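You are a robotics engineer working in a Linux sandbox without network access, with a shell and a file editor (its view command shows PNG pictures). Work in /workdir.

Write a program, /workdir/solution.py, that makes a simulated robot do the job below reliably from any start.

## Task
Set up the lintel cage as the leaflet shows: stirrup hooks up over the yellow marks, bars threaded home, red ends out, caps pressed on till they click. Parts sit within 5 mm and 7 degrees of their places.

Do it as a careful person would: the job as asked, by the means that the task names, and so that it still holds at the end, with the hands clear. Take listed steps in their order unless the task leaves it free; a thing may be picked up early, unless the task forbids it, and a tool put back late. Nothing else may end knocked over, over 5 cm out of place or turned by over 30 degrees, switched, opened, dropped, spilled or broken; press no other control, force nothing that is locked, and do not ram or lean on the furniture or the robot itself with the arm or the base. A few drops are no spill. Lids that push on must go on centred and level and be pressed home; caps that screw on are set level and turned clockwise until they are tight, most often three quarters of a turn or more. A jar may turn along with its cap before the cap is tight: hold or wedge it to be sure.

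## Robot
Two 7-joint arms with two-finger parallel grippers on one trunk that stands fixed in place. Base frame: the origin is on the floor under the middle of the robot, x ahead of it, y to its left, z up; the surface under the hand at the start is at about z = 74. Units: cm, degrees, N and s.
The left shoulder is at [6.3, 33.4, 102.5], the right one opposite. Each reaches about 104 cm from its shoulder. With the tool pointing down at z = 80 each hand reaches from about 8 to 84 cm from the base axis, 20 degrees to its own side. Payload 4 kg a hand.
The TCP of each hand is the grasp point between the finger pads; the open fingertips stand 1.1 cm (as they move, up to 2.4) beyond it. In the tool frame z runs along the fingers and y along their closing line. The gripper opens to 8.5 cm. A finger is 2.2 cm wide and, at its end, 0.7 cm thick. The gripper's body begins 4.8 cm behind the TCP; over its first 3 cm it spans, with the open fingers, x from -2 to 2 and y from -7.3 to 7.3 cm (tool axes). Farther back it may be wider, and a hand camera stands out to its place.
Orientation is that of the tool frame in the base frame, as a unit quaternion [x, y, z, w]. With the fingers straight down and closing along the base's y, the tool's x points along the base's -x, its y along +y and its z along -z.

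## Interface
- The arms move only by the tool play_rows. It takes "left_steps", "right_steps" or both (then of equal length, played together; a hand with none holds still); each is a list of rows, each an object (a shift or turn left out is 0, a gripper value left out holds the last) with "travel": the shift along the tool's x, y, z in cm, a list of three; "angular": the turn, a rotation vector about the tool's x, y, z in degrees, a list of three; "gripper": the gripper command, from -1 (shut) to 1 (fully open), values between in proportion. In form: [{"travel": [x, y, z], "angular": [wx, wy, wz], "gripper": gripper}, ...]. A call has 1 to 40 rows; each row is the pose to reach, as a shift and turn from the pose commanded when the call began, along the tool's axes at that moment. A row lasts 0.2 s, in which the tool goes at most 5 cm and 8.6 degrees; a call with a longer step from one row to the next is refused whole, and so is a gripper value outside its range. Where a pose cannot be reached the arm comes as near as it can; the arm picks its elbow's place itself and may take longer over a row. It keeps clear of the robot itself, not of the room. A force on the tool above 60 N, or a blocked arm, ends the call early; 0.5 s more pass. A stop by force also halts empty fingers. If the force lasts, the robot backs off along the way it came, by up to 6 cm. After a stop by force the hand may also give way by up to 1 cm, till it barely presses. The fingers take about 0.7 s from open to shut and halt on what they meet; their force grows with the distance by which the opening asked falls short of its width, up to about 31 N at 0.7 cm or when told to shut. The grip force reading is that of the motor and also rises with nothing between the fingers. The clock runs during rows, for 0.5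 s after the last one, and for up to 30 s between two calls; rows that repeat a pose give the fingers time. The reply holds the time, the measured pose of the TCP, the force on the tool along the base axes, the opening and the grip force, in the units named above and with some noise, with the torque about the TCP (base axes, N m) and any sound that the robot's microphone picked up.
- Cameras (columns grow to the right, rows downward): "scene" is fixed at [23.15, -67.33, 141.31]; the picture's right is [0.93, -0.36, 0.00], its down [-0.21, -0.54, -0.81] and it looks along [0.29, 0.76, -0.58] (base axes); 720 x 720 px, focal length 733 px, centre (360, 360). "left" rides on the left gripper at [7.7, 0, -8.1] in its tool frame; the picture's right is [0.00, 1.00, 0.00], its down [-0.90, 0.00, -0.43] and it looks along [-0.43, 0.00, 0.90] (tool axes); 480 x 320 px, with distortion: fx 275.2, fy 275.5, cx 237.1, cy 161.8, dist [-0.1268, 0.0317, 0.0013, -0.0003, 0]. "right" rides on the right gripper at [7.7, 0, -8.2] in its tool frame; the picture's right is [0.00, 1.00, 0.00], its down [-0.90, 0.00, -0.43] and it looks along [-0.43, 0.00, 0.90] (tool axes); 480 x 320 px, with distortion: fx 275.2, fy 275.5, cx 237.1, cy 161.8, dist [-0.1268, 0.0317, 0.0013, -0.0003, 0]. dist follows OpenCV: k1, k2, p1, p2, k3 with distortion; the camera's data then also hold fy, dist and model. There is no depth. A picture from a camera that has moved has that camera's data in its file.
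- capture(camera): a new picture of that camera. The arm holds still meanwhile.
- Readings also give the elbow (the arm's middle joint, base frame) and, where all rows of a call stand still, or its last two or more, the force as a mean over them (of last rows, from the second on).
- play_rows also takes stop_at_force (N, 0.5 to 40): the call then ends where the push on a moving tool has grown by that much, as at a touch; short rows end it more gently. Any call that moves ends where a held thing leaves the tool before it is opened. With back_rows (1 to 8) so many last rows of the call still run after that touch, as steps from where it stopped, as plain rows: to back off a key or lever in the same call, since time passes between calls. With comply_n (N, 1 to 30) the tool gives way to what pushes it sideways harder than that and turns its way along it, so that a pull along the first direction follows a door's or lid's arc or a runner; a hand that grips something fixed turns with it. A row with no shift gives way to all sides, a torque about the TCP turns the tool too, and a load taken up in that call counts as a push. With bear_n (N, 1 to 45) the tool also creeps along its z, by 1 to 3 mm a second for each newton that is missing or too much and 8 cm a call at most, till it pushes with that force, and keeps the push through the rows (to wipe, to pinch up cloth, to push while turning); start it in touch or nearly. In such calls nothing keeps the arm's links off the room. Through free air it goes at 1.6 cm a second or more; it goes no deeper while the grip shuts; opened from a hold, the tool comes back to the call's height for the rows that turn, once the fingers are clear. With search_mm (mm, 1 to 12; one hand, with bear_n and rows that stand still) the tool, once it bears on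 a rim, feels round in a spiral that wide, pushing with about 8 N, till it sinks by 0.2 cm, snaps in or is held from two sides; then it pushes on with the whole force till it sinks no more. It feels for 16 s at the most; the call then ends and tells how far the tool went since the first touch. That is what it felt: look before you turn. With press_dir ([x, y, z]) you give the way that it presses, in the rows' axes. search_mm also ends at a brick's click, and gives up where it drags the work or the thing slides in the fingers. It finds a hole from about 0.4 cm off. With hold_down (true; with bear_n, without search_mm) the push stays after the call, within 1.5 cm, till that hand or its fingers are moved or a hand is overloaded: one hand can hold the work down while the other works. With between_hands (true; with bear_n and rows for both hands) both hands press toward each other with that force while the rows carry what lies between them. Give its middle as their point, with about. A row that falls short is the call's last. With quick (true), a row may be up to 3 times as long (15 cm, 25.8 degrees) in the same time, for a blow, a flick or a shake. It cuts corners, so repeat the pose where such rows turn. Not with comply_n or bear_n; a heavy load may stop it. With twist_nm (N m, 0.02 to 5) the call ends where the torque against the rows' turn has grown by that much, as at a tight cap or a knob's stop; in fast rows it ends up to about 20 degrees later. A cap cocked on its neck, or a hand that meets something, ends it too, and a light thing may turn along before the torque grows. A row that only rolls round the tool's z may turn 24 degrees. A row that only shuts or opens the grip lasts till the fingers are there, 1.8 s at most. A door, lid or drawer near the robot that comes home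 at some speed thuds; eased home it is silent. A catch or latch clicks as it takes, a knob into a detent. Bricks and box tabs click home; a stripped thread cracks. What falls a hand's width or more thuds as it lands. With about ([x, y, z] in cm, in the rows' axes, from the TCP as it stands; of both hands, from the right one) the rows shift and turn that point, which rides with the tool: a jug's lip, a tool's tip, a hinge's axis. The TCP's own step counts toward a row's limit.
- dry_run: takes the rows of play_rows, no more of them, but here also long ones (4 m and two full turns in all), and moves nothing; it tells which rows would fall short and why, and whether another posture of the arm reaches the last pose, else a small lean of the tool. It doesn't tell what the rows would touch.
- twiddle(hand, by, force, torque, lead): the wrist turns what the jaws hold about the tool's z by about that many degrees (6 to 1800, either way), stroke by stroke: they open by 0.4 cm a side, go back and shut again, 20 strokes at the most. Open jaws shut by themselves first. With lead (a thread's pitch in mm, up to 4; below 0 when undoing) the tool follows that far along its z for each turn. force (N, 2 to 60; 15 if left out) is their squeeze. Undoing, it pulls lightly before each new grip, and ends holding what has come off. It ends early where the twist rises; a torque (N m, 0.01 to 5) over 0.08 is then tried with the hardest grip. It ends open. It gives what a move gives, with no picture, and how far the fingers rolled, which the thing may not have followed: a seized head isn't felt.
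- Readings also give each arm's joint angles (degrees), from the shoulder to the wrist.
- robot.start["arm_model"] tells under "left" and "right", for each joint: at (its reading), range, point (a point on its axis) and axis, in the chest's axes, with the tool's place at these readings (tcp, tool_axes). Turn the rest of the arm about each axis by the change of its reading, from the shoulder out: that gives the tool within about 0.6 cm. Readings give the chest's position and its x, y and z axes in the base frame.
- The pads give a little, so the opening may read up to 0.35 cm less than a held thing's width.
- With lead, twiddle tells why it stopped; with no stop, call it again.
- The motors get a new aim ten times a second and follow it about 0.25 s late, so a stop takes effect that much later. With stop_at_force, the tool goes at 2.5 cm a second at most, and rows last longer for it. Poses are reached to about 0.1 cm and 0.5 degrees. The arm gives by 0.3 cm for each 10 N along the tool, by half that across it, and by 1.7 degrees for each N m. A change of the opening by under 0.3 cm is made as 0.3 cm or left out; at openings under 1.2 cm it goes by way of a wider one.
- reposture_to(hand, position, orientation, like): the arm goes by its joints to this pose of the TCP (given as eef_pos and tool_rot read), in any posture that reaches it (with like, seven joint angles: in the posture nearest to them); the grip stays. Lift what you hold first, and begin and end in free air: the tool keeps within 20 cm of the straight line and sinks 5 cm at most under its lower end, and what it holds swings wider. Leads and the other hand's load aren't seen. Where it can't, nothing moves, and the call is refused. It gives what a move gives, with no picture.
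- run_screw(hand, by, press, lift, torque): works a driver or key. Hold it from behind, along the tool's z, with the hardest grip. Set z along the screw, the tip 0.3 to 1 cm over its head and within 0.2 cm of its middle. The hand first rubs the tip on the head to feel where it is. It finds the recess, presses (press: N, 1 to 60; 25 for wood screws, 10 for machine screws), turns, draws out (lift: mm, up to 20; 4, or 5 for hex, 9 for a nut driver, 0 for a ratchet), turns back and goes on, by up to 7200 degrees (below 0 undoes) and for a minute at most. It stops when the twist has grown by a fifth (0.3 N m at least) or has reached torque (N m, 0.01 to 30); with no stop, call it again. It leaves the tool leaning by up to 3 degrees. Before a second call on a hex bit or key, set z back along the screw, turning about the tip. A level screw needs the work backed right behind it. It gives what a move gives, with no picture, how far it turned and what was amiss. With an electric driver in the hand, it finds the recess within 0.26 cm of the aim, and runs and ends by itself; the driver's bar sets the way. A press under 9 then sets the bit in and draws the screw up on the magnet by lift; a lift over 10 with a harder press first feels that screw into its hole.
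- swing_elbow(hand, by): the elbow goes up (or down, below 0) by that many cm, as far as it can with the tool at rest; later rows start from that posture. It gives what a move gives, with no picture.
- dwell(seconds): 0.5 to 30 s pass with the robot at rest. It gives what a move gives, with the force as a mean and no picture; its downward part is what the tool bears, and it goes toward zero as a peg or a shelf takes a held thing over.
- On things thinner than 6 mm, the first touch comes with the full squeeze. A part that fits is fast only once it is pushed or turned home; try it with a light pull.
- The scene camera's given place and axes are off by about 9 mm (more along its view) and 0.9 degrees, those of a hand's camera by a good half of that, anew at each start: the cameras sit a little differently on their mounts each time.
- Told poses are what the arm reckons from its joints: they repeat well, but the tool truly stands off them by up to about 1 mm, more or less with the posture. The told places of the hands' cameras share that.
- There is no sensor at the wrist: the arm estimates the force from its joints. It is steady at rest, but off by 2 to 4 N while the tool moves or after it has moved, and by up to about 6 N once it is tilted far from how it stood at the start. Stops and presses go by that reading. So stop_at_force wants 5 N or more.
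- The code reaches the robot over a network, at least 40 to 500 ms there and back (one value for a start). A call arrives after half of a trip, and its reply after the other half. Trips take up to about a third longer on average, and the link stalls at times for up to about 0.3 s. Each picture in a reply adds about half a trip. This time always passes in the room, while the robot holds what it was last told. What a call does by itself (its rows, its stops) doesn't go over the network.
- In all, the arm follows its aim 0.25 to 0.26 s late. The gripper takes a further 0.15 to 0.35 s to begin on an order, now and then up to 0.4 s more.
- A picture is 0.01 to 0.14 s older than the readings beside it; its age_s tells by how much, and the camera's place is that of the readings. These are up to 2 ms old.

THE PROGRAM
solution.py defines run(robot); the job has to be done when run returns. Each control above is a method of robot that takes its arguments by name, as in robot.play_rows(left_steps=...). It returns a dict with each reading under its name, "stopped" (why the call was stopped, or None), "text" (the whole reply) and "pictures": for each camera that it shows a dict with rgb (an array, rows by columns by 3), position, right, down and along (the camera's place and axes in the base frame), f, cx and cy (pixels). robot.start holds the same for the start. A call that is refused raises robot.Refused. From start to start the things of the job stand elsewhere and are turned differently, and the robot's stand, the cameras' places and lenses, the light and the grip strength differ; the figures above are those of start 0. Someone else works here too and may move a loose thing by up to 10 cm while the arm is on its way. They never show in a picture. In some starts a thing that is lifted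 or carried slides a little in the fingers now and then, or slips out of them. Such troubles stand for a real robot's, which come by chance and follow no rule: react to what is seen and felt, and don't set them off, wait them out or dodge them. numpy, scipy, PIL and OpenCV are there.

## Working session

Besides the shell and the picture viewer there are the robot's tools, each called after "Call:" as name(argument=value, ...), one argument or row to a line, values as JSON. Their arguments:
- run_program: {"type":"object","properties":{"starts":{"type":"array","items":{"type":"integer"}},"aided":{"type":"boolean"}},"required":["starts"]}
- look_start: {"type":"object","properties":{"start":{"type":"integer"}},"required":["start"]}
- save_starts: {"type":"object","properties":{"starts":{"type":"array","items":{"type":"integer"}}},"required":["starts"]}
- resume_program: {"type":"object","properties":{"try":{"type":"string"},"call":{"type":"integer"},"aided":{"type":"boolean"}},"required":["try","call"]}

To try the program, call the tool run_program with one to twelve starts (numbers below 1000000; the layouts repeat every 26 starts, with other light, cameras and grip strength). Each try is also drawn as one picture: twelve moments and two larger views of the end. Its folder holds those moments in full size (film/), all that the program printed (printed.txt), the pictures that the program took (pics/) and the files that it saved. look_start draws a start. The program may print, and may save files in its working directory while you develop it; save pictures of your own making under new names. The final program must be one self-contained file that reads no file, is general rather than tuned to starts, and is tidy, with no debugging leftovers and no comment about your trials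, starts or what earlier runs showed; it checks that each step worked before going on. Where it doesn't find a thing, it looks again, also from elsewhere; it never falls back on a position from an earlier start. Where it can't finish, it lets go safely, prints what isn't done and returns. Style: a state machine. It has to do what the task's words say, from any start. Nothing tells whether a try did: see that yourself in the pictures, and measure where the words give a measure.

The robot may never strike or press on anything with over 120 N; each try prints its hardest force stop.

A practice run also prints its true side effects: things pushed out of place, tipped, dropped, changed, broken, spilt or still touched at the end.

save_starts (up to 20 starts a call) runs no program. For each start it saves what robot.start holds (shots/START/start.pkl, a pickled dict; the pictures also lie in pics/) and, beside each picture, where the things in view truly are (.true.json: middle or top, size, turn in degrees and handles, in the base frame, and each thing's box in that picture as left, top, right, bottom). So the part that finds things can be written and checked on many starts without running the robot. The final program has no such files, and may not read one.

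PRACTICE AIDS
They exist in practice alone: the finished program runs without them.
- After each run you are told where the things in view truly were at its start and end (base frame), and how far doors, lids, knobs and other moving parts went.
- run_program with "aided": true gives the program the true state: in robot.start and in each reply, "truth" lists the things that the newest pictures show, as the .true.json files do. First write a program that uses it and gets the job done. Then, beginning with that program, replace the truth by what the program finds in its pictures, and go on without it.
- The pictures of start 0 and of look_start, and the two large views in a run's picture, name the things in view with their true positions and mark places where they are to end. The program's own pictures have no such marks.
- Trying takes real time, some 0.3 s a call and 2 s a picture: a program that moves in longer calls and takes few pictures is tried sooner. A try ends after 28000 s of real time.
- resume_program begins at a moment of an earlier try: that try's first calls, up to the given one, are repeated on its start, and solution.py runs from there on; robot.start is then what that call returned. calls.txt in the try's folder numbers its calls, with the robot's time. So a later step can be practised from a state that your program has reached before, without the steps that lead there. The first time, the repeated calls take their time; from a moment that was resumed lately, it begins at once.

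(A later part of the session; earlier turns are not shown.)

```bash
cd /workdir && cat src/40_parts.py src/45_find.py
```

```text
# ---------------------------------------------------------------------------- the parts

def tube_outline(points, tangents, radius, eye, layer):
    """The two sides of a tube as they show from an eye."""
    across = np.cross(tangents, unit(points - eye))
    outward = np.r_[unit(across), -unit(across)]
    outline = Outline(np.tile(points, (2, 1)) + radius * outward,
                      np.tile(np.broadcast_to(tangents, points.shape), (2, 1)),
                      outward, np.full(len(outward), layer))
    return outline.only(np.tile(np.linalg.norm(across, axis=1) > 0.1, 2))


def joined(*outlines):
    return Outline(*(np.concatenate([getattr(outline, name) for outline in outlines])
                     for name in ("points", "tangents", "outward", "layers")))


def axes_along(direction):
    """Axes whose y is a direction and whose x is level."""
    direction = unit(direction)
    level = unit(np.cross(direction, Z + 1e-4 * X))
    return np.stack([level, direction, np.cross(level, direction)], axis=-1)


def rings(profile, count):
    """Points on circles about the y axis, each given by its y and its radius."""
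    return np.array([(radius * np.cos(angle), y, radius * np.sin(angle))
                     for y, radius in profile for angle in np.arange(count) * 2 * np.pi / count])


def evenly(line, spacing, image):
    """Points along a line and its tangents there, evenly spaced along an image of the line."""
    lengths = np.r_[0, np.cumsum(np.linalg.norm(np.diff(image, axis=0), axis=1))]
    marks = np.arange(spacing / 2, lengths[-1], spacing)
    before, points, after = (np.stack([np.interp(marks + step, lengths, row) for row in line.T], axis=1)
                             for step in (-spacing / 3, 0.0, spacing / 3))
    return points, unit(after - before)


def stirrup_wire(spacing):
    """Points along a stirrup's wire, from the end of one hook to the end of the other, and tangents."""
    def bend(x, y, z, first, last):
        return [(x + 1.2 * np.cos(angle), y, z + 1.2 * np.sin(angle))
                for angle in np.radians(np.linspace(first, last, 10))]

    line = np.array(bend(-3, 0.28, 4, 225, 90) + bend(3, 0, 4, 90, 0) + bend(3, 0, -4, 0, -90)
                    + bend(-3, 0, -4, 270, 180) + bend(-3, -0.32, 4, 180, 45))
    tail = np.array([2.0, 0.0, -2.0])
    line = np.vstack([line[0] + tail, line, line[-1] + tail])
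    return evenly(line, spacing, line)


Grasp = namedtuple("Grasp", "cost tool width firm")


def pinch(rod, width, lean, bite, swap=1):
    """The tool's pose for pinching a rod that runs along the y axis of a frame, coming down its z.

    The fingers lean toward y, their pads reach past the rod's axis by the bite, and the
    camera looks along y, or against it if swap is -1.
    """
    sine, cosine = np.sin(np.radians(swap * lean)), np.cos(np.radians(lean))
    inset = min(PAD_HALF, bite / (2 * abs(sine) + 1e-6))
    contact = (np.sign(sine) * (PAD_HALF - inset), 0.0,
               fingertip(width) - (bite - inset * abs(sine)) / cosine)
    rotation = tool_axes(90 * swap, swap * lean)
    return rod @ make_pose(-rotation @ contact, rotation)


def makeshift_grasps(rods, width, leans, bites):
    """Grasps that will do for moving a part to where it can be taken properly; rods are (cost, frame)."""
    return [Grasp(2 + cost + abs(lean) / 60 + (0.3 + abs(lean) / 150) / bite,
                  pinch(rod, width, lean, bite, swap), width, False)
            for (cost, rod), lean, bite, swap in itertools.product(rods, leans, bites, (1, -1))]


class Part:
    """A part that is round about its y axis, unless its class says otherwise.

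    BOXES enclose it and HOLDER is what it is stored on, both in its own frame. FLIPS are the
    turns under which it looks much the same, SYMMETRIES those that change nothing, and LYING
    the ways in which it lies on the bare bench. Its pose is None while that is not known.
    """

    FLIPS = SYMMETRIES = [np.eye(4)]
    LYING = []

    def __init__(self):
        self.pose = None

    @staticmethod
    def plain(pose):
        """The simplest of the poses that put the part in the same place."""
        return make_pose(place(pose), axes_along(pose[:3, 1]))

    @classmethod
    def stored(cls, poses):
        """Whether a part at a pose is as upright and as high as on its holder."""
        return (np.abs(poses[..., 2, 3] - BENCH_Z - cls.STORED_HEIGHT) < 0.6) & (np.abs(poses[..., 2, 2]) > 0.985)

    @classmethod
    def on_holder(cls, pose):
        return make_pose((*pose[:2, 3], BENCH_Z + cls.STORED_HEIGHT), axes_along(pose[:3, 1] * (X + Y)))

    @staticmethod
    def strength(view, outline, scale, pixels, normals):
        """How clearly the outline shows at these pixels; from 1 on it counts."""
        return view.contrast(pixels, normals, outline.layers) / 5


class Stirrup(Part):
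    """Its frame: x across it with the hooks at -x, y through it, z toward the hooks' end."""

    NAME = "stirrup"
    BOXES = [((-4.5, -0.3, -5.5), (4.5, 0.3, -4.9)), ((-4.5, -0.3, 4.9), (4.5, 0.45, 5.5)),
             ((-4.5, -0.5, -5.5), (-3.9, 0.3, 5.5)), ((3.9, -0.3, -5.5), (4.5, 0.3, 5.5)),
             ((-4.1, 0.0, 1.0), (-1.7, 0.6, 3.4)), ((-2.4, -0.6, 2.7), (0.0, 0.0, 5.1))]
    POINTS, TANGENTS = stirrup_wire(0.5)
    EXTENT = (4.2, 0.0, 7.0)
    FLIPS = [np.eye(4)] + [make_pose(rotation=turn(180 * axis)) for axis in (X, Y, Z)]
    STORED_HEIGHT = 6.25
    TAKEN_FROM = Y
    HOLDER = [((-5.1, -1.1, -STORED_HEIGHT), (5.1, -0.4, -3.05)), ((-5.1, 0.4, -STORED_HEIGHT), (5.1, 1.1, -3.05))]
    LYING = [make_pose(0.6 * Z, turn(angle * X)) for angle in (90, -90)]

    @staticmethod
    def plain(pose):
        return pose

    @staticmethod
    @cache
    def grasps():
        top = make_pose((0.7, 0.05, 5.2), turn(87.6 * Z))
        sides = [top] + [make_pose(rotation=turn(angle * Y)) @ make_pose((shift, 0, half), turn(90 * Z))
                         for angle, half, shifts in ((90, 4.2, (-2.5, 0, 2.5)), (180, 5.2, (-1.5, 1.5)),
                                                     (270, 4.2, (-2.5, 0)))
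                         for shift in shifts]
        rods = [(abs(roll) / 120, nudged(side, (0, 0, 0, 0, roll, 0)))
                for side in sides for roll in range(-135, 136, 15)]
        return ([Grasp(abs(lean) / 40, pinch(top, 0.6, lean, 1.3, swap), 0.6, True)
                 for lean in (0, -10, 10, -20, 20) for swap in (1, -1)]
                + makeshift_grasps(rods, 0.6, (0, -25, 25, -45, 45), (1.2, 0.7, 0.45, 0.3, 0.15)))

    @classmethod
    def outline(cls, eye):
        across = np.cross(cls.TANGENTS, unit(cls.POINTS - eye))
        outline = Outline(cls.POINTS, cls.TANGENTS, unit(across), np.zeros(len(across)))
        return outline.only(np.linalg.norm(across, axis=1) > 0.3)

    @staticmethod
    def strength(view, outline, scale, pixels, normals):
        odds = view.wire_odds(pixels, normals, 0.3 * scale[:, None, None])
        return 2.5 + gaussian_filter1d(odds, 1.5, axis=1)

    @staticmethod
    def maps(view):
        return [view.wire_maps.max(axis=0), *view.wire_maps]

    @staticmethod
    def seeds(evidence, points, seen):
        """Poses from pairs of points where wires run toward a common corner."""
        directions = unit([steps for steps in itertools.product(range(-2, 3), repeat=3)
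                           if steps > (0, 0, 0) and np.abs(steps).max() == 2])
        support = sum(evidence.at(points[:, None] + shift * directions, 1, directions, seen[..., None])
                      for shift in (-0.8, 0, 0.8))
        best = np.argsort(-support.max(axis=1))[:1500]
        points, tangents = points[best], directions[support[best].argmax(axis=1)]
        first, second = cKDTree(points).query_pairs(11.0, output_type="ndarray").T
        offset, normal = points[second] - points[first], np.cross(tangents[first], tangents[second])
        corner = ((np.linalg.norm(normal, axis=1) > 0.95) & (np.abs((offset * normal).sum(axis=1)) < 1)
                  & (np.linalg.norm(np.cross(offset, tangents[first]), axis=1) > 2))
        chosen = RANDOM.permutation(np.flatnonzero(corner))[:5000]
        first, offset = first[chosen], offset[chosen]
        along = (offset * tangents[first]).sum(axis=1, keepdims=True) * tangents[first]
        sides = unit(1e-3 * tangents[first] - along), unit(offset - along)
        return np.concatenate([make_pose(points[first] + along + 4.2 * x + 5.2 * z,
                                         np.stack([x, np.cross(z, x), z], axis=-1))
                               for x, z in (sides, sides[::-1])])

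    @classmethod
    def rate(cls, evidence, poses):
        ring = slice(10, -9, 2)
        points = transform(poses, cls.POINTS[ring])
        in_rack = cls.stored(poses)[:, None] & (points[..., 2] < BENCH_Z + 3)
        return np.average(evidence.at(points, 1, rotate(poses, cls.TANGENTS[ring])), 1, 1 - 0.7 * in_rack)


class Bar(Part):
    """Its frame: y runs from the red end to the tip."""

    NAME = "bar"
    HALF = 19.5
    RED_LENGTH = 4.5
    BOXES = [((-0.55, -HALF, -0.55), (0.55, HALF, 0.55))]
    EXTENT = (0.0, HALF, 0.0)
    STORED_HEIGHT = 2.1
    TAKEN_FROM = X
    HOLDER = [((left, y - 0.85, -2.1), (right, y + 0.85, top)) for y in (-11.5, 11.5)
              for left, right, top in ((-2.6, 2.6, -0.6), (-1.2, -0.65, 0.5), (0.65, 1.2, 0.5))]
    END_GRASPS = [Grasp(1.5 - bite, pinch(make_pose(-17.9 * Y), 1.0, 30, bite), 1.0, True)
                  for bite in (1.5, 1.1, 0.7, 0.45)]

    @staticmethod
    @cache
    def grasps():
        rods = [(abs(shift) / 3, make_pose(shift * Y)) for shift in range(-8, 9, 2)]
        return ([Grasp(0.0, pinch(make_pose(-4.2 * Y), 1.0, 30, 1.5), 1.0, True)]
                + makeshift_grasps(rods, 1.0, (0, -20, 20), (1.2, 0.8, 0.55, 0.4, 0.25, 0.1)))

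    @classmethod
    def outline(cls, eye):
        radius, band = 0.53, cls.RED_LENGTH - cls.HALF
        facing = unit(eye * (1, 0, 1))
        across = np.cross(facing, Y)
        rows = [(y * Y + radius * (side * np.cos(angle) * facing + np.sin(angle) * across),
                 np.cos(angle) * across - side * np.sin(angle) * facing, out * Y, layer)
                for y, out, side, layer in ((-cls.HALF, -1, np.sign(eye[1] + cls.HALF), RED),
                                            (band, 1, 1, RED),
                                            (cls.HALF, 1, np.sign(cls.HALF - eye[1]), STEEL))
                for angle in np.linspace(-0.5, 0.5, 5)]
        return joined(tube_outline(np.arange(0.4 - cls.HALF, band, 0.6)[:, None] * Y, Y, radius, eye, RED),
                      tube_outline(np.arange(band + 0.8, cls.HALF, 0.9)[:, None] * Y, Y, radius, eye, STEEL),
                      Outline(*(np.array(column) for column in zip(*rows))))

    @staticmethod
    def maps(view):
        return [np.clip(3 * view.layers[RED] - 60, 0, 100), np.clip(5 * view.layers[STEEL] - 40, 0, 100)]

    @classmethod
    def seeds(cls, evidence, points, seen):
        """Bars that run from a red point in any direction, most of them nearly level."""
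        slopes = RANDOM.choice((0.0, 0.0, 0.1, 0.4), (30000, 1))
        directions = unit(RANDOM.normal(size=(30000, 3)) * (X + Y + slopes * Z))
        return make_pose(RANDOM.choice(points, 30000) + (cls.HALF - cls.RED_LENGTH / 2) * directions,
                         axes_along(directions))

    @classmethod
    def rate(cls, evidence, poses):
        band = cls.RED_LENGTH - cls.HALF
        red, steel = (evidence.at(transform(poses, np.linspace(first, last, count)[:, None] * Y), layer)
                      for layer, (first, last, count) in enumerate([(0.2 - cls.HALF, band - 0.2, 6),
                                                                    (band + 0.5, cls.HALF - 0.3, 14)]))
        return np.sqrt(red.mean(axis=1) * steel.mean(axis=1))


class Cap(Part):
    """Its frame: y runs from the dome to the mouth of the socket."""

    NAME = "cap"
    HALF = 1.95
    BOXES = [((-1.9, -HALF, -1.9), (1.9, -0.65, 1.9)), ((-0.95, -0.65, -0.95), (0.95, HALF, 0.95))]
    EXTENT = (0.0, HALF, 0.0)
    STEM = rings([(-0.65, 0.925), (HALF, 0.925)], 24)
    HEAD = rings([(-0.65, 1.9), (-1.4, 1.9), (-1.8, 1.2), (-HALF, 0.5)], 24)
    SYMMETRIES = [make_pose(rotation=turn(angle * Y)) for angle in sorted(range(-160, 181, 20), key=abs)]
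    STORED_HEIGHT = 2.4
    TAKEN_FROM = -Y
    HOLDER = [((-2.0, -3.9, -STORED_HEIGHT), (2.0, 3.9, -1.9)), ((-1.4, 0.9, -1.9), (1.4, 1.9, -0.7))]
    LYING = [make_pose(1.95 * Z, turn(-10 * X))]

    @staticmethod
    @cache
    def grasps():
        rims = [(0.0, make_pose(-1.05 * Y, turn(angle * X))) for angle in range(-60, 91, 15)]
        stems = [(0.3, make_pose(1.1 * Y, turn(angle * X))) for angle in range(-90, 1, 15)]
        return ([Grasp(0.0, pinch(make_pose(-1.05 * Y), 3.8, 30, 1.4), 3.8, True)]
                + makeshift_grasps(rims, 3.8, [0], (1.0, 0.5)) + makeshift_grasps(stems, 1.85, [0], (1.0, 0.5)))

    @classmethod
    def outline(cls, eye):
        def flat(points):
            local = (eye - points) @ axes_along(eye)
            return np.float32(local[:, ::2] / local[:, 1:2] * np.linalg.norm(eye))

        rims = [body[cv2.convexHull(flat(body), returnPoints=False)[:, 0]] for body in (cls.STEM, cls.HEAD)]
        outlines = []
        for rim, other in zip(rims, rims[::-1]):
            loop = np.r_[rim, rim[:1]]
            points, tangents = evenly(loop, 0.25, flat(loop))
            across = np.cross(tangents, points - eye)
            outward = unit(across * ((points - rim.mean(axis=0)) * across).sum(axis=1, keepdims=True))
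            free = [cv2.pointPolygonTest(flat(other), point.tolist(), True) < -0.25 for point in flat(points)]
            outlines.append(Outline(points, tangents, outward, np.full(len(points), YELLOW)).only(free))
        return joined(*outlines)

    @staticmethod
    def strength(view, outline, scale, pixels, normals):
        contrast = view.contrast(pixels, normals, outline.layers)
        return np.tanh(contrast / 12) * (1 + view.sharpness(pixels, normals) / 10)

    @staticmethod
    def maps(view):
        return [np.clip(3 * view.layers[YELLOW] - 60, 0, 100)]

    @staticmethod
    def seeds(evidence, points, seen):
        return make_pose(RANDOM.choice(points, 8000), axes_along(RANDOM.normal(size=(8000, 3))))

    @staticmethod
    def rate(evidence, poses):
        skin = np.r_[rings([(-1.1, 1.8)], 12), rings([(0.5, 0.85), (1.8, 0.85)], 5)]
        return evidence.at(transform(poses, skin)).mean(axis=1)


# ------------------------------------------------------------------------ finding parts

def fit(kind, guess, views, solids, spread=(1, 1, 1, 20, 20, 20), reach=0.6, pivot=None):
    """Moves a part's outline onto the edges in the views.

    The guess may shift and turn about a pivot by about the spread. Gives the pose and the
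    share of the visible outline that lies on edges.
    """
    pivot = guess if pivot is None else pivot
    local = inverse(pivot) @ guess
    if kind.stored(guess):
        solids = solids + [boxes_at(kind.on_holder(guess), kind.HOLDER)]

    def match(view, pose, reach):
        eye = transform(inverse(pose), place(view.pose))
        outline = kind.outline(eye)
        outline = outline.only(view.sees(transform(pose, outline.points)))
        framed = len(outline.points)
        outline = outline.only(view.sees(transform(pose, outline.points), solids))
        scale = view.focal[0] / np.linalg.norm(outline.points - eye, axis=1)
        pixels, normals = view.normals(outline.at(pose))
        found, strength = nearest_peaks(partial(kind.strength, view, outline, scale), pixels, normals,
                                        np.clip(reach * scale, 2, 20))
        normals = normals / np.hypot(0.9, 0.08 * scale)[:, None]
        good = strength > 1
        close = good & (np.abs(((found - pixels) * normals).sum(axis=1)) < 1)
        return view, outline.points[good], found[good], normals[good], (close.sum(), len(close), framed)

    def misfit(values):
        pose = nudged(pivot, values) @ local
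        return np.concatenate([((view.project(transform(pose, points))[0] - found) * normals).sum(axis=1)
                               for view, points, found, normals, _ in matches])

    values = np.zeros(6)
    for stage_reach in np.geomspace(reach, 0.15, int(3 + 4 * reach)):
        matches = [match(view, nudged(pivot, values) @ local, stage_reach) for view in views]
        values = adjust(misfit, values, np.divide(spread, 4), 4 * stage_reach)
    close, visible, framed = np.sum([counts for *_, counts in matches], axis=0)
    return nudged(pivot, values) @ local, close / max(visible, 0.55 * framed, 25)


def silhouette(view, solids):
    """The pixels of a view that the solids cover."""
    covered = np.zeros(view.size[::-1], np.uint8)
    for frame, lows, highs in solids:
        for low, high in zip(lows, highs):
            pixels, inside = view.project(surface((frame, [low], [high])))
            if inside.any():
                cv2.fillConvexPoly(covered, cv2.convexHull(np.int32(pixels[inside] + 0.5)), 1)
    return covered > 0


class Evidence:
    """Maps of where one kind of part shows in several views, with the known ones blanked out."""

    UNSEEN = 255

    def __init__(self, kind, views, known):
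        self.views, self.maps = views, [np.uint8(kind.maps(view)) for view in views]
        for view, maps in zip(self.views, self.maps):
            maps[:, silhouette(view, [boxes_at(pose, kind.BOXES) for pose in known])] = 0
            maps[:, silhouette(view, view.hands)] = self.UNSEEN

    def at(self, points, layer=0, tangents=None, seen=None):
        """The mean of a map (0 to 1) over the views; tangents pick among maps for compass directions."""
        total, count = 0.0, 0.0
        for index, (view, maps) in enumerate(zip(self.views, self.maps)):
            pixels, inside = view.project(points)
            columns, rows = np.moveaxis(np.clip(pixels + 0.5, 0, view.size - 1).astype(int), -1, 0)
            layers = layer
            if tangents is not None:
                layers = layer + (compass_index(view.project(points + 0.1 * tangents)[0] - pixels) + 4) % 8
            values = maps[layers, rows, columns]
            inside = (inside if seen is None else seen[index]) & (values != self.UNSEEN)
            total, count = total + values * inside, count + inside
        return total / 100 / np.maximum(count, 3)


def rough_poses(kind, evidence, centre, solids):
    """The poses around a point that the evidence favours, the best first."""
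    across, up = np.arange(-28, 28, 0.4), np.arange(BENCH_Z + 0.3, BENCH_Z + 16, 0.4)
    points = np.stack(np.meshgrid(centre[0] + across, centre[1] + across, up), axis=-1).reshape(-1, 3)
    points = points[np.argsort(-evidence.at(points))[:16000]]
    seen = np.array([view.sees(points, solids) for view in evidence.views])
    likely = evidence.at(points, seen=seen) > 0.6
    if not likely.any():
        return []
    poses = kind.seeds(evidence, points[likely], seen[:, likely])

    def distinct(poses, count):
        shapes = axes(poses) * kind.EXTENT @ axes(poses).swapaxes(1, 2)
        marks = np.c_[place(poses), 0.7 * shapes.reshape(-1, 9)]
        order, kept = np.argsort(-kind.rate(evidence, poses)), []
        while len(order) and len(kept) < count:
            kept.append(order[0])
            order = order[np.linalg.norm(marks[order] - marks[order[0]], axis=1) > 0.9]
        return poses[kept]

    for count, size in ((300, 0.5), (200, 0.4), (120, 0.3), (80, 0.25), (50, 0.2), (40, 0.15), (30, 0.1)):
        changes = size * RANDOM.normal(size=(30, 6)) * np.repeat((1, 60 / max(kind.EXTENT)), 3)
        changes[0] = 0.0
        tries = nudged(distinct(poses, count)[:, None], changes)
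        ratings = kind.rate(evidence, tries.reshape(-1, 4, 4)).reshape(-1, len(changes))
        poses = tries[np.arange(len(tries)), ratings.argmax(axis=1)]
    lowest = transform(poses, kind.outline(100 * (X + Y + Z)).points)[..., 2].min(axis=1)
    likely = (lowest > BENCH_Z - 0.8) & (kind.rate(evidence, poses) > 0.45)
    return list(distinct(poses[likely], 14)) if likely.any() else []


def search(kind, count, views, centre, solids, known):
    """The poses of up to so many parts of a kind around a point, apart from the known ones."""
    found, candidates = [], []
    while len(found) < count:
        evidence, fresh = Evidence(kind, views, known + found), not candidates
        others = solids + [boxes_at(pose, kind.BOXES) for pose in found]
        candidates = candidates or rough_poses(kind, evidence, centre, others)
        candidates.sort(key=lambda pose: -kind.rate(evidence, pose[None])[0])
        fits = [fit(kind, pose @ flip, views, others, reach=0.45) for pose in candidates[:2] for flip in kind.FLIPS]
        pose, share = max(fits, key=lambda result: result[1], default=(None, 0.0))
        if share > 0.55 and kind.rate(evidence, pose[None])[0] > 0.45:
            found.append(kind.plain(pose))
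        elif fresh:
            break
        else:
            candidates = []
    return found
```

```bash
cd /workdir && cat src/50_room.py; cat dev/trace.py dev/rec.py dev/replay.py dev/snap.py dev/ed.py
```

```text
# ---------------------------------------------------------------------------- the bench

def surface(solid, spacing=0.6):
    """Points that cover the faces of a solid's boxes."""
    frame, lows, highs = solid
    points = []
    for low, high in zip(lows, highs):
        counts = np.ceil((high - low) / spacing).astype(int) + 1
        grid = np.stack(np.meshgrid(*map(np.linspace, low, high, counts)), axis=-1).reshape(-1, 3)
        points.append(grid[((grid == low) | (grid == high)).any(axis=1)])
    return transform(frame, np.concatenate(points))


def clearance(solids, obstacles, floor=BENCH_Z):
    """How far the solids stay from the obstacle points and above the floor, up to 3 cm."""
    least = 3.0
    for frame, lows, highs in solids:
        up = frame[2, :3]
        lowest = frame[2, 3] + np.minimum(lows * up, highs * up).sum(axis=1).min()
        local = (obstacles - place(frame)) @ axes(frame)
        for axis in (1, 0, 2):
            local = local[(local[:, axis] > lows[:, axis].min() - least)
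                          & (local[:, axis] < highs[:, axis].max() + least)]
        outside = np.maximum(lows[:, None] - local, local - highs[:, None]).max(axis=2)
        least = min(lowest - floor, outside.min(initial=least))
    return least


def raised(pose, height):
    return shifted(pose, max(0.0, height - pose[2, 3]) * Z)


def drawn_back(tool, distance=5.0):
    return shifted(tool, -distance * tool[:3, 2])


Access = namedtuple("Access", "cost tool opening")
Transfer = namedtuple("Transfer", "cost grasp pick put goal")


class Bench:
    """What stands on the bench, and how the hands get about above it."""

    SAFE_Z = 106.0
    ABOVE_PARTS_Z = BENCH_Z + 10

    def __init__(self):
        self.fixtures = []
        self.fixture_points = np.zeros((0, 3))
        self.parts = []

    def add_fixture(self, solid, spacing=0.6):
        self.fixtures.append(solid)
        self.fixture_points = np.r_[self.fixture_points, surface(solid, spacing)]

    def part_solids(self, *left_out):
        return [boxes_at(part.pose, part.BOXES) for part in self.parts
                if part.pose is not None and part not in left_out]

    def solids(self, *left_out):
        return self.fixtures + self.part_solids(*left_out)

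    def obstacles(self, arm, *left_out):
        """Points on all that an arm must not touch."""
        return np.concatenate([self.fixture_points]
                              + [surface(solid) for solid in self.part_solids(*left_out)]
                              + [surface(solid, 2.0) for solid in arm.other.solids(arm.other.pose)])

    def route(self, arm, goal, halfway):
        """The lowest clear way to the goal: up, across by way of the halfway axes, and down."""
        obstacles, start = self.obstacles(arm), arm.aim

        def free(waypoints, margin):
            return all(clearance(arm.solids(pose), obstacles) > margin
                       for first, second in zip(waypoints, waypoints[1:])
                       for pose in between(first, second, 1.2, 4.0))

        tight = min(1.2, *(clearance(arm.solids(pose), obstacles) for pose in (start, goal))) - 0.4
        if gap(start, goal)[0] < 2 and gap(start, goal)[1] < 15 and free([start, goal], tight):
            return [start, goal]
        detours = [0 * X] + [size * side for size in (4, 12) for side in (-Y, -X, Y, X)]
        for height in np.arange(min(start[2, 3], goal[2, 3]), 135.0, 1.5):
            top, end = raised(start, height), raised(goal, height)
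            if not (free([top, top], 1.0) and free([end, end], 1.0)):
                continue
            if not (free([start, top], tight) and free([end, goal], tight)):
                break
            for detour in detours:
                across = [top, make_pose((place(top) + place(end)) / 2 + detour, halfway), end]
                if free(across, 1.0):
                    return across + [goal]
        raise NoWay(f"no clear way for the {arm.side} hand")

    def travel(self, arm, goal):
        """Takes a hand through free air to a pose, and the arm into an easy posture."""
        kinematics = arm.kinematics
        joints = kinematics.posture(goal)
        if joints is None:
            raise NoWay(f"out of the {arm.side} arm's reach")
        halfway = axes(arm.aim) @ turn(turn_vector(axes(arm.aim).T @ axes(goal)) / 2)
        if abs(joints[6] - arm.joints[6]) > 120:
            by_joints = axes(kinematics.forward((arm.joints + joints) / 2)[0])
            fingers = unit(arm.aim[:3, 2] + goal[:3, 2])
            halfway = turn(np.degrees(np.cross(by_joints[:, 2], fingers))) @ by_joints
        waypoints = self.route(arm, goal, halfway)
        poses = [pose for first, second in zip([arm.aim] + waypoints, waypoints)
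                 for pose in between(first, second, 6.0, 15.0)]
        reached = kinematics.track(arm.joints, poses)
        arm.follow(waypoints[:1], 2.0)
        if (reached is None or np.abs(reached - joints).max() > 70
                or kinematics.strain(reached) > kinematics.strain(joints) + 1.5):
            try:
                return self.swing_over(arm, goal, joints)
            except NoWay:
                if reached is None:
                    raise
        arm.follow(waypoints[:-1])
        return arm.move([goal])

    def swing_over(self, arm, goal, joints):
        """Goes to a pose by way of a change of posture high above the bench."""
        height = self.SAFE_Z + (8 if arm.load else 0)
        above = arm.kinematics.solve(raised(goal, height), joints)
        arm.follow([raised(arm.aim, height)])
        arm.reposture(raised(goal, height), joints if above is None else above)
        arm.move([goal])

    def viewpoint(self, arm, eye, target):
        """The handiest tool pose that puts the arm's camera at the eye, looking at the target."""
        along = unit(target - eye)
        right = unit(np.cross(along, Z + 0.01 * X))
        camera = make_pose(eye, np.array([right, np.cross(along, right), along]).T)
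        obstacles, best = self.obstacles(arm), (np.inf, None)
        for roll in range(0, 360, 30):
            pose = nudged(camera, (0, 0, 0, 0, 0, roll)) @ inverse(CAMERA_IN_TOOL)
            hand = [boxes_at(pose, hand_boxes(FULL_OPENING))]
            if pose[2, 2] > -0.3 or clearance(hand, obstacles, self.ABOVE_PARTS_Z) < 2.5:
                continue
            joints = arm.kinematics.posture(pose)
            if joints is not None:
                cost = arm.kinematics.strain(joints) + np.abs(joints - arm.joints).max() / 120 + 2 * pose[2, 2]
                best = min(best, (cost, pose), key=lambda choice: choice[0])
        if best[1] is None:
            raise NoWay(f"the {arm.side} camera cannot get there")
        return best[1]

    def look(self, arm, target, offsets, most=None):
        """Pictures of a target from those of the offsets that the arm's camera can get to."""
        views = []
        for offset in offsets:
            with suppress(NoWay):
                self.travel(arm, self.viewpoint(arm, target + offset, target))
                if arm.opening < FULL_OPENING - 0.5:
                    arm.open_to(FULL_OPENING)
                views.append(arm.look())
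            if len(views) == most:
                break
        return views

    @staticmethod
    def access(arm, part, pose, grasp, obstacles):
        """How a hand gets to and from a grasp on a part that lies at a pose, or None."""
        tool, own = pose @ grasp.tool, surface(boxes_at(pose, part.BOXES))

        def room(opening, distance, points):
            return clearance([boxes_at(drawn_back(tool, distance), hand_boxes(opening))], points, BENCH_Z - 1)

        if (tool[2, 2] > 0.05 or clearance([boxes_at(tool, hand_boxes(grasp.width))], own[:0]) < 0
                or room(grasp.width, 0, obstacles) < 0.1):
            return None
        least, opening = max((min(0.8, *(room(opening, distance, np.r_[obstacles, own]) for distance in (0, 2, 5))),
                              opening) for opening in grasp.width + np.array([0.9, 1.6, 2.2]))
        joints = arm.kinematics.posture(drawn_back(tool)) if least > 0.1 else None
        strain = np.inf if joints is None else arm.kinematics.strain(arm.kinematics.solve(tool, joints))
        return Access(strain / 2 + 2 * (0.8 - least), tool, opening) if strain < np.inf else None

    def transfer(self, arm, part, grasps, goals):
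        """The easiest way to take a part to one of the goals with one of the grasps, or None."""
        obstacles, best = self.obstacles(arm, part), None
        for symmetry in part.SYMMETRIES:
            for grasp in sorted(grasps, key=lambda grasp: grasp.cost):
                if best and grasp.cost + 0.2 > best.cost:
                    break
                handy = [goal for goal in goals if (goal @ grasp.tool)[2, 2] < 0.05]
                pick = handy and self.access(arm, part, part.plain(part.pose) @ symmetry, grasp, obstacles)
                for goal in handy:
                    if not pick or best and grasp.cost + pick.cost + 0.2 > best.cost:
                        break
                    put = self.access(arm, part, goal, grasp, obstacles)
                    if put and (not best or grasp.cost + pick.cost + put.cost < best.cost):
                        best = Transfer(grasp.cost + pick.cost + put.cost, grasp, pick, put, goal)
            if best:
                break
        return best




# ---- development trace ----
import builtins as _b, time as _t
np.set_printoptions(suppress=True, precision=2, linewidth=220)
_LOG = open('log.txt', 'w'); _J = [None]
def _n(): return len(_J[0].link.robot.log) - 1
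def log(*a): _b.print(_n(), *a, file=_LOG, flush=True)
def print(*a): log('PRINT', *a); _b.print(_n(), *a)
def _d(a, b):
    d = inverse(a) @ b; return np.r_[place(d), turn_vector(axes(d))]
def _inJ(p): return _d(_J[0].jig, p)
def _err(kind, p):
    T = [t for t in _J[0].link.readings.get('truth', []) if kind.NAME in t['name']]
    if not T: return ''
    t = min(T, key=lambda t: np.linalg.norm(t['centre'] - place(p)))
    return 'err', rotate(inverse(_J[0].jig), place(p) - t['centre']), t['tilt']
def _wrap(cls, name, after=None, before=None):
    f = getattr(cls, name)
    def g(s, *a, **k):
        b = before(s, *a, **k) if before else None
        r = f(s, *a, **k)
        if after: after(s, r, b, *a, **k)
        return r
    g.__name__ = name; setattr(cls, name, g)
_wrap(Job, '__init__', lambda s, *a: _J.__setitem__(0, s))
for _s in 'find_jig measure_jig survey pick lay_down seat_stirrup thread_bar press_cap verify recover finish'.split():
    _wrap(Job, _s, before=lambda s, _s=_s: log('==', _s, s.seat and s.seat.name, 't', s.link.readings['time'], 'cpu', round(_t.process_time())))
_S = []
_fit = fit
def fit(*a, **k):
    r = _fit(*a, **k); _S.append(round(float(r[1]), 2)); return r
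_cal = calibrate
def calibrate(j, v):
    r = _cal(j, v); log('cal', place(r[0]), turn_vector(axes(r[0])), np.array(r[1]), _J[0].left.mount, _J[0].right.mount)
    _pickle.dump((r[0], _J[0].left.mount, _J[0].right.mount, _J[0].left.tint, _J[0].right.tint), open('cal.pkl', 'wb')); return r
_spot = spot_jig
def spot_jig(v):
    r = _spot(v); log('spot', round(r[0], 2)); return r
_search = search
def search(kind, count, views, *a):
    r = _search(kind, count, views, *a); log('search', kind.NAME, count, len(r), 'views', len(views)); return r
_wrap(Job, 'locate', lambda s, r, b, part, *a, **k: log('  locate', part.NAME, _S, _inJ(part.pose), 'moved', _d(b, part.pose), *_err(part, part.pose)), lambda s, part, *a, **k: (_S.clear(), part.pose)[1])
_wrap(Job, 'measure_load', lambda s, r, b, *a, **k: log('  load', _S, 'change', _d(b, s.arm.load_in_tool), *_err(s.part, s.arm.load_pose)), lambda s, *a, **k: (_S.clear(), s.arm.load_in_tool)[1])
_wrap(Job, 'let_go', before=lambda s, *a, **k: log('  let go', _inJ(s.arm.load_pose), 'F', rotate(inverse(s.jig), s.arm.force), *_err(s.part, s.arm.load_pose)))
_wrap(Bench, 'transfer', lambda s, r, b, arm, part, g, goals: log('  transfer', len(g), len(goals), 'cpu', round(_t.process_time() - b, 1), r and (np.array([r.grasp.cost, r.pick.cost, r.put.cost, r.pick.opening, r.put.opening]), place(r.grasp.tool), r.pick.tool[:3, 2], r.put.tool[:3, 2])), lambda *a: _t.process_time())
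_wrap(Link, 'call', lambda s, r, b, c, **k: (r.get('stopped') or r.get('heard')) and log('  !', (r.get('stopped') or '')[:60], r.get('heard'), 'F', _J[0].arm.force))


# ---- development recorder ----
import pickle as _pickle, traceback as _tb, sys as _sys
class _Rec:
    def __init__(s, r): s._r = r; s.start = r.start; s.Refused = r.Refused; s.log = [('start', {}, r.start)]
    def __getattr__(s, n):
        def f(**kw):
            try: r = getattr(s._r, n)(**kw)
            except s.Refused as e:
                s.log.append((n, kw, {'refused': str(e)})); raise
            s.log.append((n, kw, r)); return r
        return f
_run = run
def run(robot):
    r = _Rec(robot)
    try: _run(r)
    finally: _pickle.dump(r.log, open('rec.pkl', 'wb'))
# replay(dir, n): runs that try's own program on its recorded replies up to call n; gives (namespace, job)
exec(open('/workdir/dev/off.py').read())
class Stop(BaseException): pass
def replay(d,n,state=None):
    d=os.path.abspath(d); L=pickle.load(open(d+'/rec.pkl','rb')); cwd=os.getcwd(); os.makedirs('/tmp/b',exist_ok=True); os.chdir('/tmp/b')
    class R:
        class Refused(Exception): pass
        start=L[0][2]; log=[L[0]]
        def __getattr__(s,name):
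            def f(**kw):
                i=len(s.log)
                if i>n: raise Stop
                assert L[i][0]==name,(i,name,L[i][0]); s.log.append(L[i])
                if 'refused' in L[i][2]: raise s.Refused(L[i][2]['refused'])
                return L[i][2]
            return f
    ns={}; exec(compile(open(d+'/solution.py').read(),d+'/solution.py','exec'),ns); job=ns['Job'](R()); ns['VIEWS']=V=[]
    ns['_wrap'](ns['Arm'],'look',lambda s,r,b: (setattr(r,'i',len(R.log)-1),V.append(r),[x.__dict__.pop(k,None) for x in V[:-8] for k in('streaks','layers','balanced')]))
    ns['print']=lambda *a:None
    def halt(s):
        if len(R.log)>n: raise Stop
    if state: ns['_wrap'](ns['Job'],state,before=halt)
    try: job.run()
    except Stop: pass
    os.chdir(cwd)
    for o in [job,job.bench,job.left,job.right,job.left.kinematics,job.right.kinematics,*job.seats,*job.bench.parts,*V]: o.__class__=globals()[type(o).__name__]
    for s in job.seats: s.kind=globals()[s.kind.__name__]
    job.holders={globals()[k.__name__]:v for k,v in job.holders.items()}
    return job,V,L
def worst(solids,P):
    out=[]
    for k,(f,lo,hi) in enumerate(solids):
        l=(P-place(f))@axes(f); o=np.maximum(lo[:,None]-l,l-hi[:,None]).max(2); b,i=np.unravel_index(o.argmin(),o.shape); out.append((round(o.min(),2),k,int(b),P[i]))
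    return min(out,key=lambda t:t[0])
# snap.py run_dir call state : job state at the first entry of `state` at that call -> dev/snap_data.py
exec(open('/workdir/dev/replay.py').read())
import io, base64, zlib
d,n,state=sys.argv[1],int(sys.argv[2]),sys.argv[3]
job,V,L=replay(d,n,state)
class P(pickle.Pickler):
    def persistent_id(s,o):
        if o is job.link.robot: return 'robot'
        if isinstance(o,type) and o.__name__ in 'Job Link Arm Kinematics Bench Seat Stirrup Bar Cap Grasp Access Transfer'.split(): return o.__name__
job.link.readings=None; job.bench.fixture_points=np.float32(job.bench.fixture_points)
b=io.BytesIO(); P(b).dump(job.__dict__)
open('/workdir/dev/snap_data.py','w').write(f'''
import io as _io, base64 as _b64, zlib as _z
def run(robot):
    class U(_pickle.Unpickler):
        def persistent_load(s, p): return robot if p == 'robot' else globals()[p]
    job = Job(robot); job.__dict__.update(U(_io.BytesIO(_z.decompress(_b64.b64decode({base64.b64encode(zlib.compress(b.getvalue()))!r})))).load())
    job.link.readings = robot.start
    if 'experiment' in globals(): return experiment(job)
    job.find_jig = job.{state}; job.run()
''')
def sub(f,a,b,c=1):
    import glob
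    f=f if '/' in f else glob.glob(f'/workdir/src/{f}*')[0]
    s=open(f).read(); assert s.count(a)>=1,(f,a); open(f,'w').write(s.replace(a,b,c))
```

```bash
cd /workdir && ls runs/017_start14 && cat runs/017_start14/log.txt | cut -c1-230 | sed -n '1,400p' | awk 'NR>55'
```

```text
cal.pkl
calls.txt
film
film.png
log.txt
pics
printed.txt
rec.pkl
solution.py
132 == pick stirrup 1 t 304.7 cpu 23
134   locate stirrup [0.8] [-17.47  -7.07   2.64   2.87   0.36  -0.46] moved [-0.03  0.04  0.    0.87  0.01  0.  ] err [ 0.1   0.08 -0.18] 1
137 == seat_stirrup stirrup 1 t 314.7 cpu 24
142   load [0.75] change [-0.09  0.05  0.03  0.04  0.07 -0.19] err [-0.04  0.08 -0.21] 1
144   let go [  0.01 -11.02   5.48  -0.02   0.05  -0.2 ] F [-0.82 -0.68  0.2 ] err [-0.03 -0.01 -0.14] 0
146 == verify stirrup 1 t 330.0 cpu 24
148   locate stirrup [0.76] [ -0.05 -10.9    5.48  -2.31   0.74  -1.78] moved [-0.07  0.12  0.   -2.29  0.69 -1.58] err [-0.1  -0.09 -0.04] 3
148   transfer 1 1 cpu 0.0 (array([0. , 0.1, 0. , 2.6, 3.2]), array([-0.  , -4.85,  1.13]), array([-0.01,  0.5 , -0.86]), array([-0.01,  0.5 , -0.87]))
148 == pick lower far bar t 330.0 cpu 25
150   locate bar [0.65] [ -9.41 -35.82  -1.5   -0.29  -0.12  -0.09] moved [ 0.11 -0.02 -0.05 -0.49 -0.   -0.17] err [ 0.    0.24 -0.1 ] 90
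153 == thread_bar lower far bar t 342.1 cpu 25
161   load [0.81] change [ 0.03  0.4   0.28  0.27 -0.02  0.21] err [-0.01  0.49  0.12] 90
165   let go [  3.09 -15.48   1.41   0.14  -0.08   0.12] F [-0.91 -4.28  2.1 ] err [-0.02  0.51  0.08] 91
167   transfer 4 1 cpu 0.0 (array([0. , 0. , 0. , 3.2, 3.2]), array([ -0.  , -18.55,   1.13]), array([-0.01,  0.5 , -0.87]), array([-0.01,  0.5 , -0.87]))
167 == pick lower far bar t 374.6 cpu 25
169   locate bar [0.85] [  3.1  -15.4    1.34   1.18  -0.01  -0.08] moved [ 0.01  0.07 -0.06  1.04 -0.   -0.2 ] err [-0.02  0.58  0.02] 90
172 == thread_bar lower far bar t 384.2 cpu 25
175   load [0.77] change [ 0.04 -0.15 -0.13 -0.63  0.01 -0.18] err [-0.02  0.39 -0.07] 90
178   let go [ 3.19 -2.37  1.08 -0.32 -0.02 -0.08] F [-0.3  -7.79 -0.11] err [ 0.03  0.31 -0.25] 90
180 == verify lower far bar t 400.3 cpu 25
182   locate bar [0.61] [ 3.3  -2.55  1.17 -0.43 -0.   -0.73] moved [ 0.11 -0.18  0.08 -0.11  0.01 -0.64] err [ 0.24  0.13 -0.16] 90
182   transfer 1 1 cpu 0.0 (array([0.  , 0.18, 0.  , 2.6 , 3.2 ]), array([-0.  , -4.85,  1.13]), array([-0.01,  0.5 , -0.87]), array([-0.01,  0.5 , -0.87]))
182 == pick lower near bar t 400.3 cpu 25
184   locate bar [0.82] [-13.64 -35.77  -1.53   0.18  -0.19   0.04] moved [ 0.05  0.01 -0.04  0.02 -0.   -0.07] err [-0.02  0.28 -0.13] 90
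187 == thread_bar lower near bar t 410.7 cpu 25
193   load [0.75] change [ 0.03 -0.49  0.09 -0.21 -0.01 -0.08] err [ 0.   -0.32 -0.02] 90
197   let go [ -3.18 -16.38   1.26   0.02   0.04   0.04] F [ 0.15 -2.1  -2.6 ] err [ 0.01 -0.26 -0.06] 90
199   transfer 4 1 cpu 0.0 (array([0. , 0. , 0. , 3.2, 3.2]), array([ -0.  , -18.55,   1.13]), array([-0.01,  0.5 , -0.87]), array([-0.01,  0.5 , -0.87]))
199 == pick lower near bar t 434.9 cpu 26
201   locate bar [0.57] [ -3.14 -16.22   1.25  -0.29  -0.01  -0.06] moved [ 0.05  0.15 -0.01 -0.31 -0.   -0.1 ] err [-0.04 -0.1  -0.07] 90
204 == thread_bar lower near bar t 443.4 cpu 26
207   load [0.67, 0.29, 0.4, 0.35, 0.41, 0.33, 0.39, 0.21, 0.42] change [ 0.09 -0.07 -0.05  0.09 -0.   -0.25] err [-0.02 -0.2  -0.04] 90
210   ! stopped in row 8 (right hand): the force on the tool changed None F [-0.1 -4.  -0.7]
210   let go [-3.1  -2.94  1.2  -0.12 -0.02 -0.15] F [-0.2 -4.  -0.7] err [ 0.05 -0.22 -0.13] 90
212 == verify lower near bar t 460.4 cpu 26
214   locate bar [0.53] [-2.98 -2.82  1.2  -0.68 -0.02 -0.75] moved [ 0.11  0.12  0.   -0.56 -0.   -0.6 ] err [ 0.16 -0.1  -0.13] 90
214   transfer 1 1 cpu 0.0 (array([0., 0., 0., 6., 6.]), array([-0.  , -1.68,  1.09]), array([-0.01,  0.51, -0.86]), array([-0.01,  0.5 , -0.87]))
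214 == pick lower far cap t 460.4 cpu 26
216   locate cap [0.93] [  8.53 -52.22  -1.12   1.09  -3.8   -0.14] moved [ 0.17  0.09 -0.01  0.54  0.    0.1 ] err [-0.04  0.12 -0.01] 90
219 == press_cap lower far cap t 472.3 cpu 27
225   load [0.85] change [-0.03 -0.21  0.07  3.33  0.    0.14] err [-0.03 -0.1   0.03] 89
228   load [0.84] change [-0.03 -0.01 -0.02  0.36 -0.03 -0.02] err [-0.11 -0.11 -0.03] 86
234   !  snap F [-11.8 -29.3   5.5]
235   let go [  3.1  -21.67   1.22  -0.27   0.02  -0.2 ] F [-2.29 -3.24 -0.8 ] err [-0.07 -0.08 -0.1 ] 90
237 == verify lower far cap t 501.2 cpu 27
239   locate cap [0.92] [  3.01 -21.75   1.36   0.51  -0.29   1.04] moved [-0.08 -0.09  0.14  0.78 -0.28  1.25] err [-0.05 -0.17  0.04] 90
239   transfer 1 1 cpu 0.0 (array([0. , 0. , 0.7, 6. , 4.7]), array([-0.  , -1.68,  1.09]), array([-0.  ,  0.48, -0.88]), array([-0.01,  0.5 , -0.87]))
239 == pick lower near cap t 501.2 cpu 27
243   locate cap [0.91] [  8.52 -44.39  -1.18  -0.91   0.51  -1.17] moved [ 0.13  0.15 -0.05  0.42  0.01  0.17] err [-0.05  0.15 -0.08] 90
246 == press_cap lower near cap t 515.8 cpu 27
251   load [0.84] change [-0.05 -0.18  0.04  1.47 -0.04  0.11] err [-0.11 -0.06 -0.03] 91
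256   !  snap F [ -9.3 -25.3   3.6]
257   let go [ -3.09 -21.66   1.34  -0.22   0.2   -0.74] F [-0.92 -4.68 -2.  ] err [-0.05 -0.03 -0.07] 90
261 == verify lower near cap t 539.4 cpu 28
263   locate cap [0.78] [ -3.24 -21.73   1.29   0.15  -0.05   2.23] moved [-0.15 -0.07 -0.05  0.37 -0.04  2.97] err [-0.1  -0.1  -0.02] 90
263   transfer 1 1 cpu 0.0 (array([0.  , 0.45, 0.  , 2.6 , 3.2 ]), array([-0.  , -4.85,  1.13]), array([-0.01,  0.5 , -0.86]), array([-0.01,  0.5 , -0.87]))
263 == pick upper far bar t 539.4 cpu 28
265   locate bar [0.78] [-17.63 -35.78  -1.47  -0.32  -0.15   0.04] moved [ 0.02 -0.01 -0.04 -0.62 -0.   -0.08] err [-0.01  0.27 -0.06] 90
268 == thread_bar upper far bar t 550.2 cpu 28
275   load [0.6, 0.47, 0.65, 0.32, 0.42, 0.28, 0.4, 0.19, 0.12] change [ 0.05 -0.13  0.11 -0.26 -0.03  0.14] err [0.01 0.13 0.02] 90
279   let go [  3.21 -16.01   9.63  -0.13  -0.03   0.16] F [ 0.15 -1.9  -4.  ] err [-0.    0.09  0.01] 90
281   transfer 4 1 cpu 0.0 (array([0. , 0. , 0. , 3.2, 3.2]), array([ -0.  , -18.55,   1.13]), array([-0.01,  0.5 , -0.87]), array([-0.01,  0.5 , -0.87]))
281 == pick upper far bar t 576.6 cpu 28
283   locate bar [0.81] [  3.09 -15.91   9.57   0.46  -0.01   0.05] moved [-0.12  0.1  -0.06  0.6   0.   -0.11] err [-0.02  0.18  0.05] 90
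286 == thread_bar upper far bar t 584.7 cpu 28
291   load [0.6, 0.35, 0.51, 0.31, 0.49, 0.25, 0.25, 0.22, 0.25] change [-0.23 -0.41 -0.02  0.01  0.    0.71] err [-0.21 -0.26  0.05] 90
294   ! stopped in row 5 (right hand): the force on the tool changed None F [-2.4 -4.1  1.8]
295 PRINT thread_bar: the bar has run against something
295 == recover upper far bar t 602.9 cpu 29
295 == thread_bar upper far bar t 602.9 cpu 29
300 PRINT thread_bar: the bar does not show where the fingers should hold it
300 == recover upper far bar t 622.8 cpu 29
300 == thread_bar upper far bar t 622.8 cpu 29
303   load [0.43, 0.23, 0.4, 0.19, 0.29, 0.19, 0.3, 0.2, 0.26] change [-0.08  0.15 -0.09 -1.02  0.03  0.24] err [-0.24 -0.02  0.17] 89
306   ! stopped in row 8 (right hand): the force on the tool changed None F [-1.3 -2.5 -0.6]
306   let go [ 2.95 -2.78  9.61 -0.21  0.44  0.59] F [-1.36 -2.46 -0.6 ] err [-0.2  -0.09  0.08] 90
310 == verify upper far bar t 638.3 cpu 30
312   locate bar [0.48] [ 3.09 -2.42  9.51  0.47 -0.01 -0.04] moved [ 0.13  0.36 -0.09  0.67  0.   -0.62] err [ 0.03  0.26 -0.02] 90
312   transfer 1 1 cpu 0.0 (array([0.  , 0.23, 0.  , 3.2 , 3.2 ]), array([-0.  , -4.85,  1.13]), array([-0.01,  0.5 , -0.86]), array([-0.01,  0.5 , -0.87]))
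312 == pick upper near bar t 638.3 cpu 30
314   locate bar [0.91] [-21.47 -35.75  -1.52   0.27  -0.13  -0.08] moved [ 0.    0.   -0.08  0.09 -0.   -0.16] err [-0.05  0.3  -0.11] 90
317 == thread_bar upper near bar t 648.9 cpu 30
324   load [0.76] change [ 0.01 -0.06  0.21 -0.54 -0.01  0.29] err [0.05 0.32 0.11] 90
328   let go [ -3.15 -15.95   9.62  -0.32  -0.14  -0.15] F [-0.38 -3.19 -2.9 ] err [-0.05  0.29  0.  ] 90
330   transfer 4 1 cpu 0.0 (array([0. , 0. , 0. , 3.2, 3.2]), array([ -0.  , -18.55,   1.13]), array([-0.01,  0.49, -0.87]), array([-0.01,  0.5 , -0.87]))
330 == pick upper near bar t 689.9 cpu 30
334   locate bar [0.79] [ -3.19 -15.88   9.55   0.7   -0.01   0.27] moved [-0.05  0.06 -0.07  1.02 -0.    0.43] err [-0.09  0.35  0.03] 90
337 == thread_bar upper near bar t 701.9 cpu 30
340   load [0.8] change [-0.04 -0.64  0.06 -0.52  0.    0.16] err [-0.06 -0.27  0.01] 90
343   ! stopped in row 8 (right hand): the force on the tool changed None F [-1.2 -5.1 -0.1]
343   let go [-3.1  -2.95  9.51  0.04 -0.09  0.15] F [-1.33 -5.07 -0.1 ] err [-0.06 -0.22 -0.02] 90
345 == verify upper near bar t 718.3 cpu 31
347   locate bar [0.78] [-3.13 -2.67  9.52 -0.14  0.   -0.23] moved [-0.03  0.28  0.   -0.18  0.02 -0.38] err [ 0.01  0.05 -0.01] 90
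347   transfer 1 1 cpu 0.0 (array([0., 0., 0., 6., 6.]), array([-0.  , -1.68,  1.09]), array([-0.01,  0.49, -0.87]), array([-0.01,  0.5 , -0.87]))
347 == pick upper far cap t 718.3 cpu 31
349   locate cap [0.98] [  8.51 -36.61  -1.19  -0.77  -0.16  -0.67] moved [ 0.08  0.1  -0.02  0.08 -0.   -0.01] err [ 0.03  0.12 -0.09] 90
352 == press_cap upper far cap t 729.2 cpu 31
357   load [0.86] change [-0.05 -0.36  0.17  1.97 -0.02  0.17] err [-0.04 -0.15  0.02] 91
363   !  snap F [-15.9 -32.4   5.9]
364   let go [  3.19 -21.73   9.59  -0.22  -0.03  -0.33] F [-3.83 -5.    0.29] err [-0.07 -0.13 -0.03] 90
368 == verify upper far cap t 753.2 cpu 31
370   locate cap [0.97] [  3.04 -21.77   9.59   0.43  -0.29   0.96] moved [-0.15 -0.04  0.    0.66 -0.28  1.29] err [-0.02 -0.18  0.07] 90
370   transfer 1 1 cpu 0.0 None
370   transfer 1 1 cpu 0.0 None
370   transfer 73 4 cpu 0.0 (array([0., 0., 0., 6., 6.]), array([-0.  , -1.68,  1.09]), array([-0.01,  0.49, -0.87]), array([-0.  ,  0.5 , -0.87]))
370 == pick upper near cap t 753.2 cpu 31
372   locate cap [0.96] [  8.46 -28.79  -1.19  -0.51   0.29  -0.06] moved [ 0.06  0.16 -0.05  0.34 -0.    0.05] err [-0.02  0.13 -0.1 ] 90
375 == lay_down upper near cap t 763.2 cpu 31
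380   load [0.79] change [-0.04 -0.25  0.11  4.54  0.    0.06] err [-0.02 -0.11  0.03] 91
385   load [0.82] change [-0.01 -0.   -0.06 -0.05  0.    0.02] err [-0.04 -0.12 -0.01] 86
387   let go [  8.33 -44.49  -0.98  -0.07  -0.16  -1.12] F [-1.95 -1.85  1.  ] err [-0.05 -0.16  0.02] 87
389 == survey upper near cap t 781.7 cpu 32
402 search bar 0 0 views 5
402 search cap 1 1 views 5
402   locate cap [0.92] [  8.33 -44.34  -1.16   0.48  -1.83  -2.  ] moved [ 0.   -0.    0.01 -0.66 -1.82 -0.31] err [-0.04 -0.01 -0.06] 90
402   transfer 1 1 cpu 0.0 (array([0. , 0. , 0.7, 6. , 4.7]), array([-0.  , -1.68,  1.09]), array([ 0.  ,  0.51, -0.86]), array([-0.01,  0.5 , -0.87]))
402 == pick upper near cap t 810.9 cpu 34
405   locate cap [1.0] [  8.38 -44.21  -1.18   0.56  -1.84  -1.93] moved [ 0.04  0.13 -0.02  0.08 -0.01  0.07] err [ 0.01  0.12 -0.08] 90
408 == press_cap upper near cap t 829.4 cpu 34
414   load [0.86] change [-0.04 -0.21  0.15  2.49 -0.01 -0.03] err [-0.06 -0.09  0.02] 90
418   !  snap F [ -5.4 -17.6   4. ]
419   let go [ -3.26 -21.72   9.55  -0.38   0.21   0.62] F [-0.4  -3.89  1.  ] err [-0.12 -0.09  0.04] 89
421 == verify upper near cap t 854.8 cpu 35
423   locate cap [0.82] [ -3.23 -21.75   9.57   0.17   0.04   1.77] moved [ 0.02 -0.03  0.02  0.55  0.05  1.15] err [-0.09 -0.12  0.06] 90
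423 == finish None t 854.8 cpu 35
426 PRINT The cage is set up.
```

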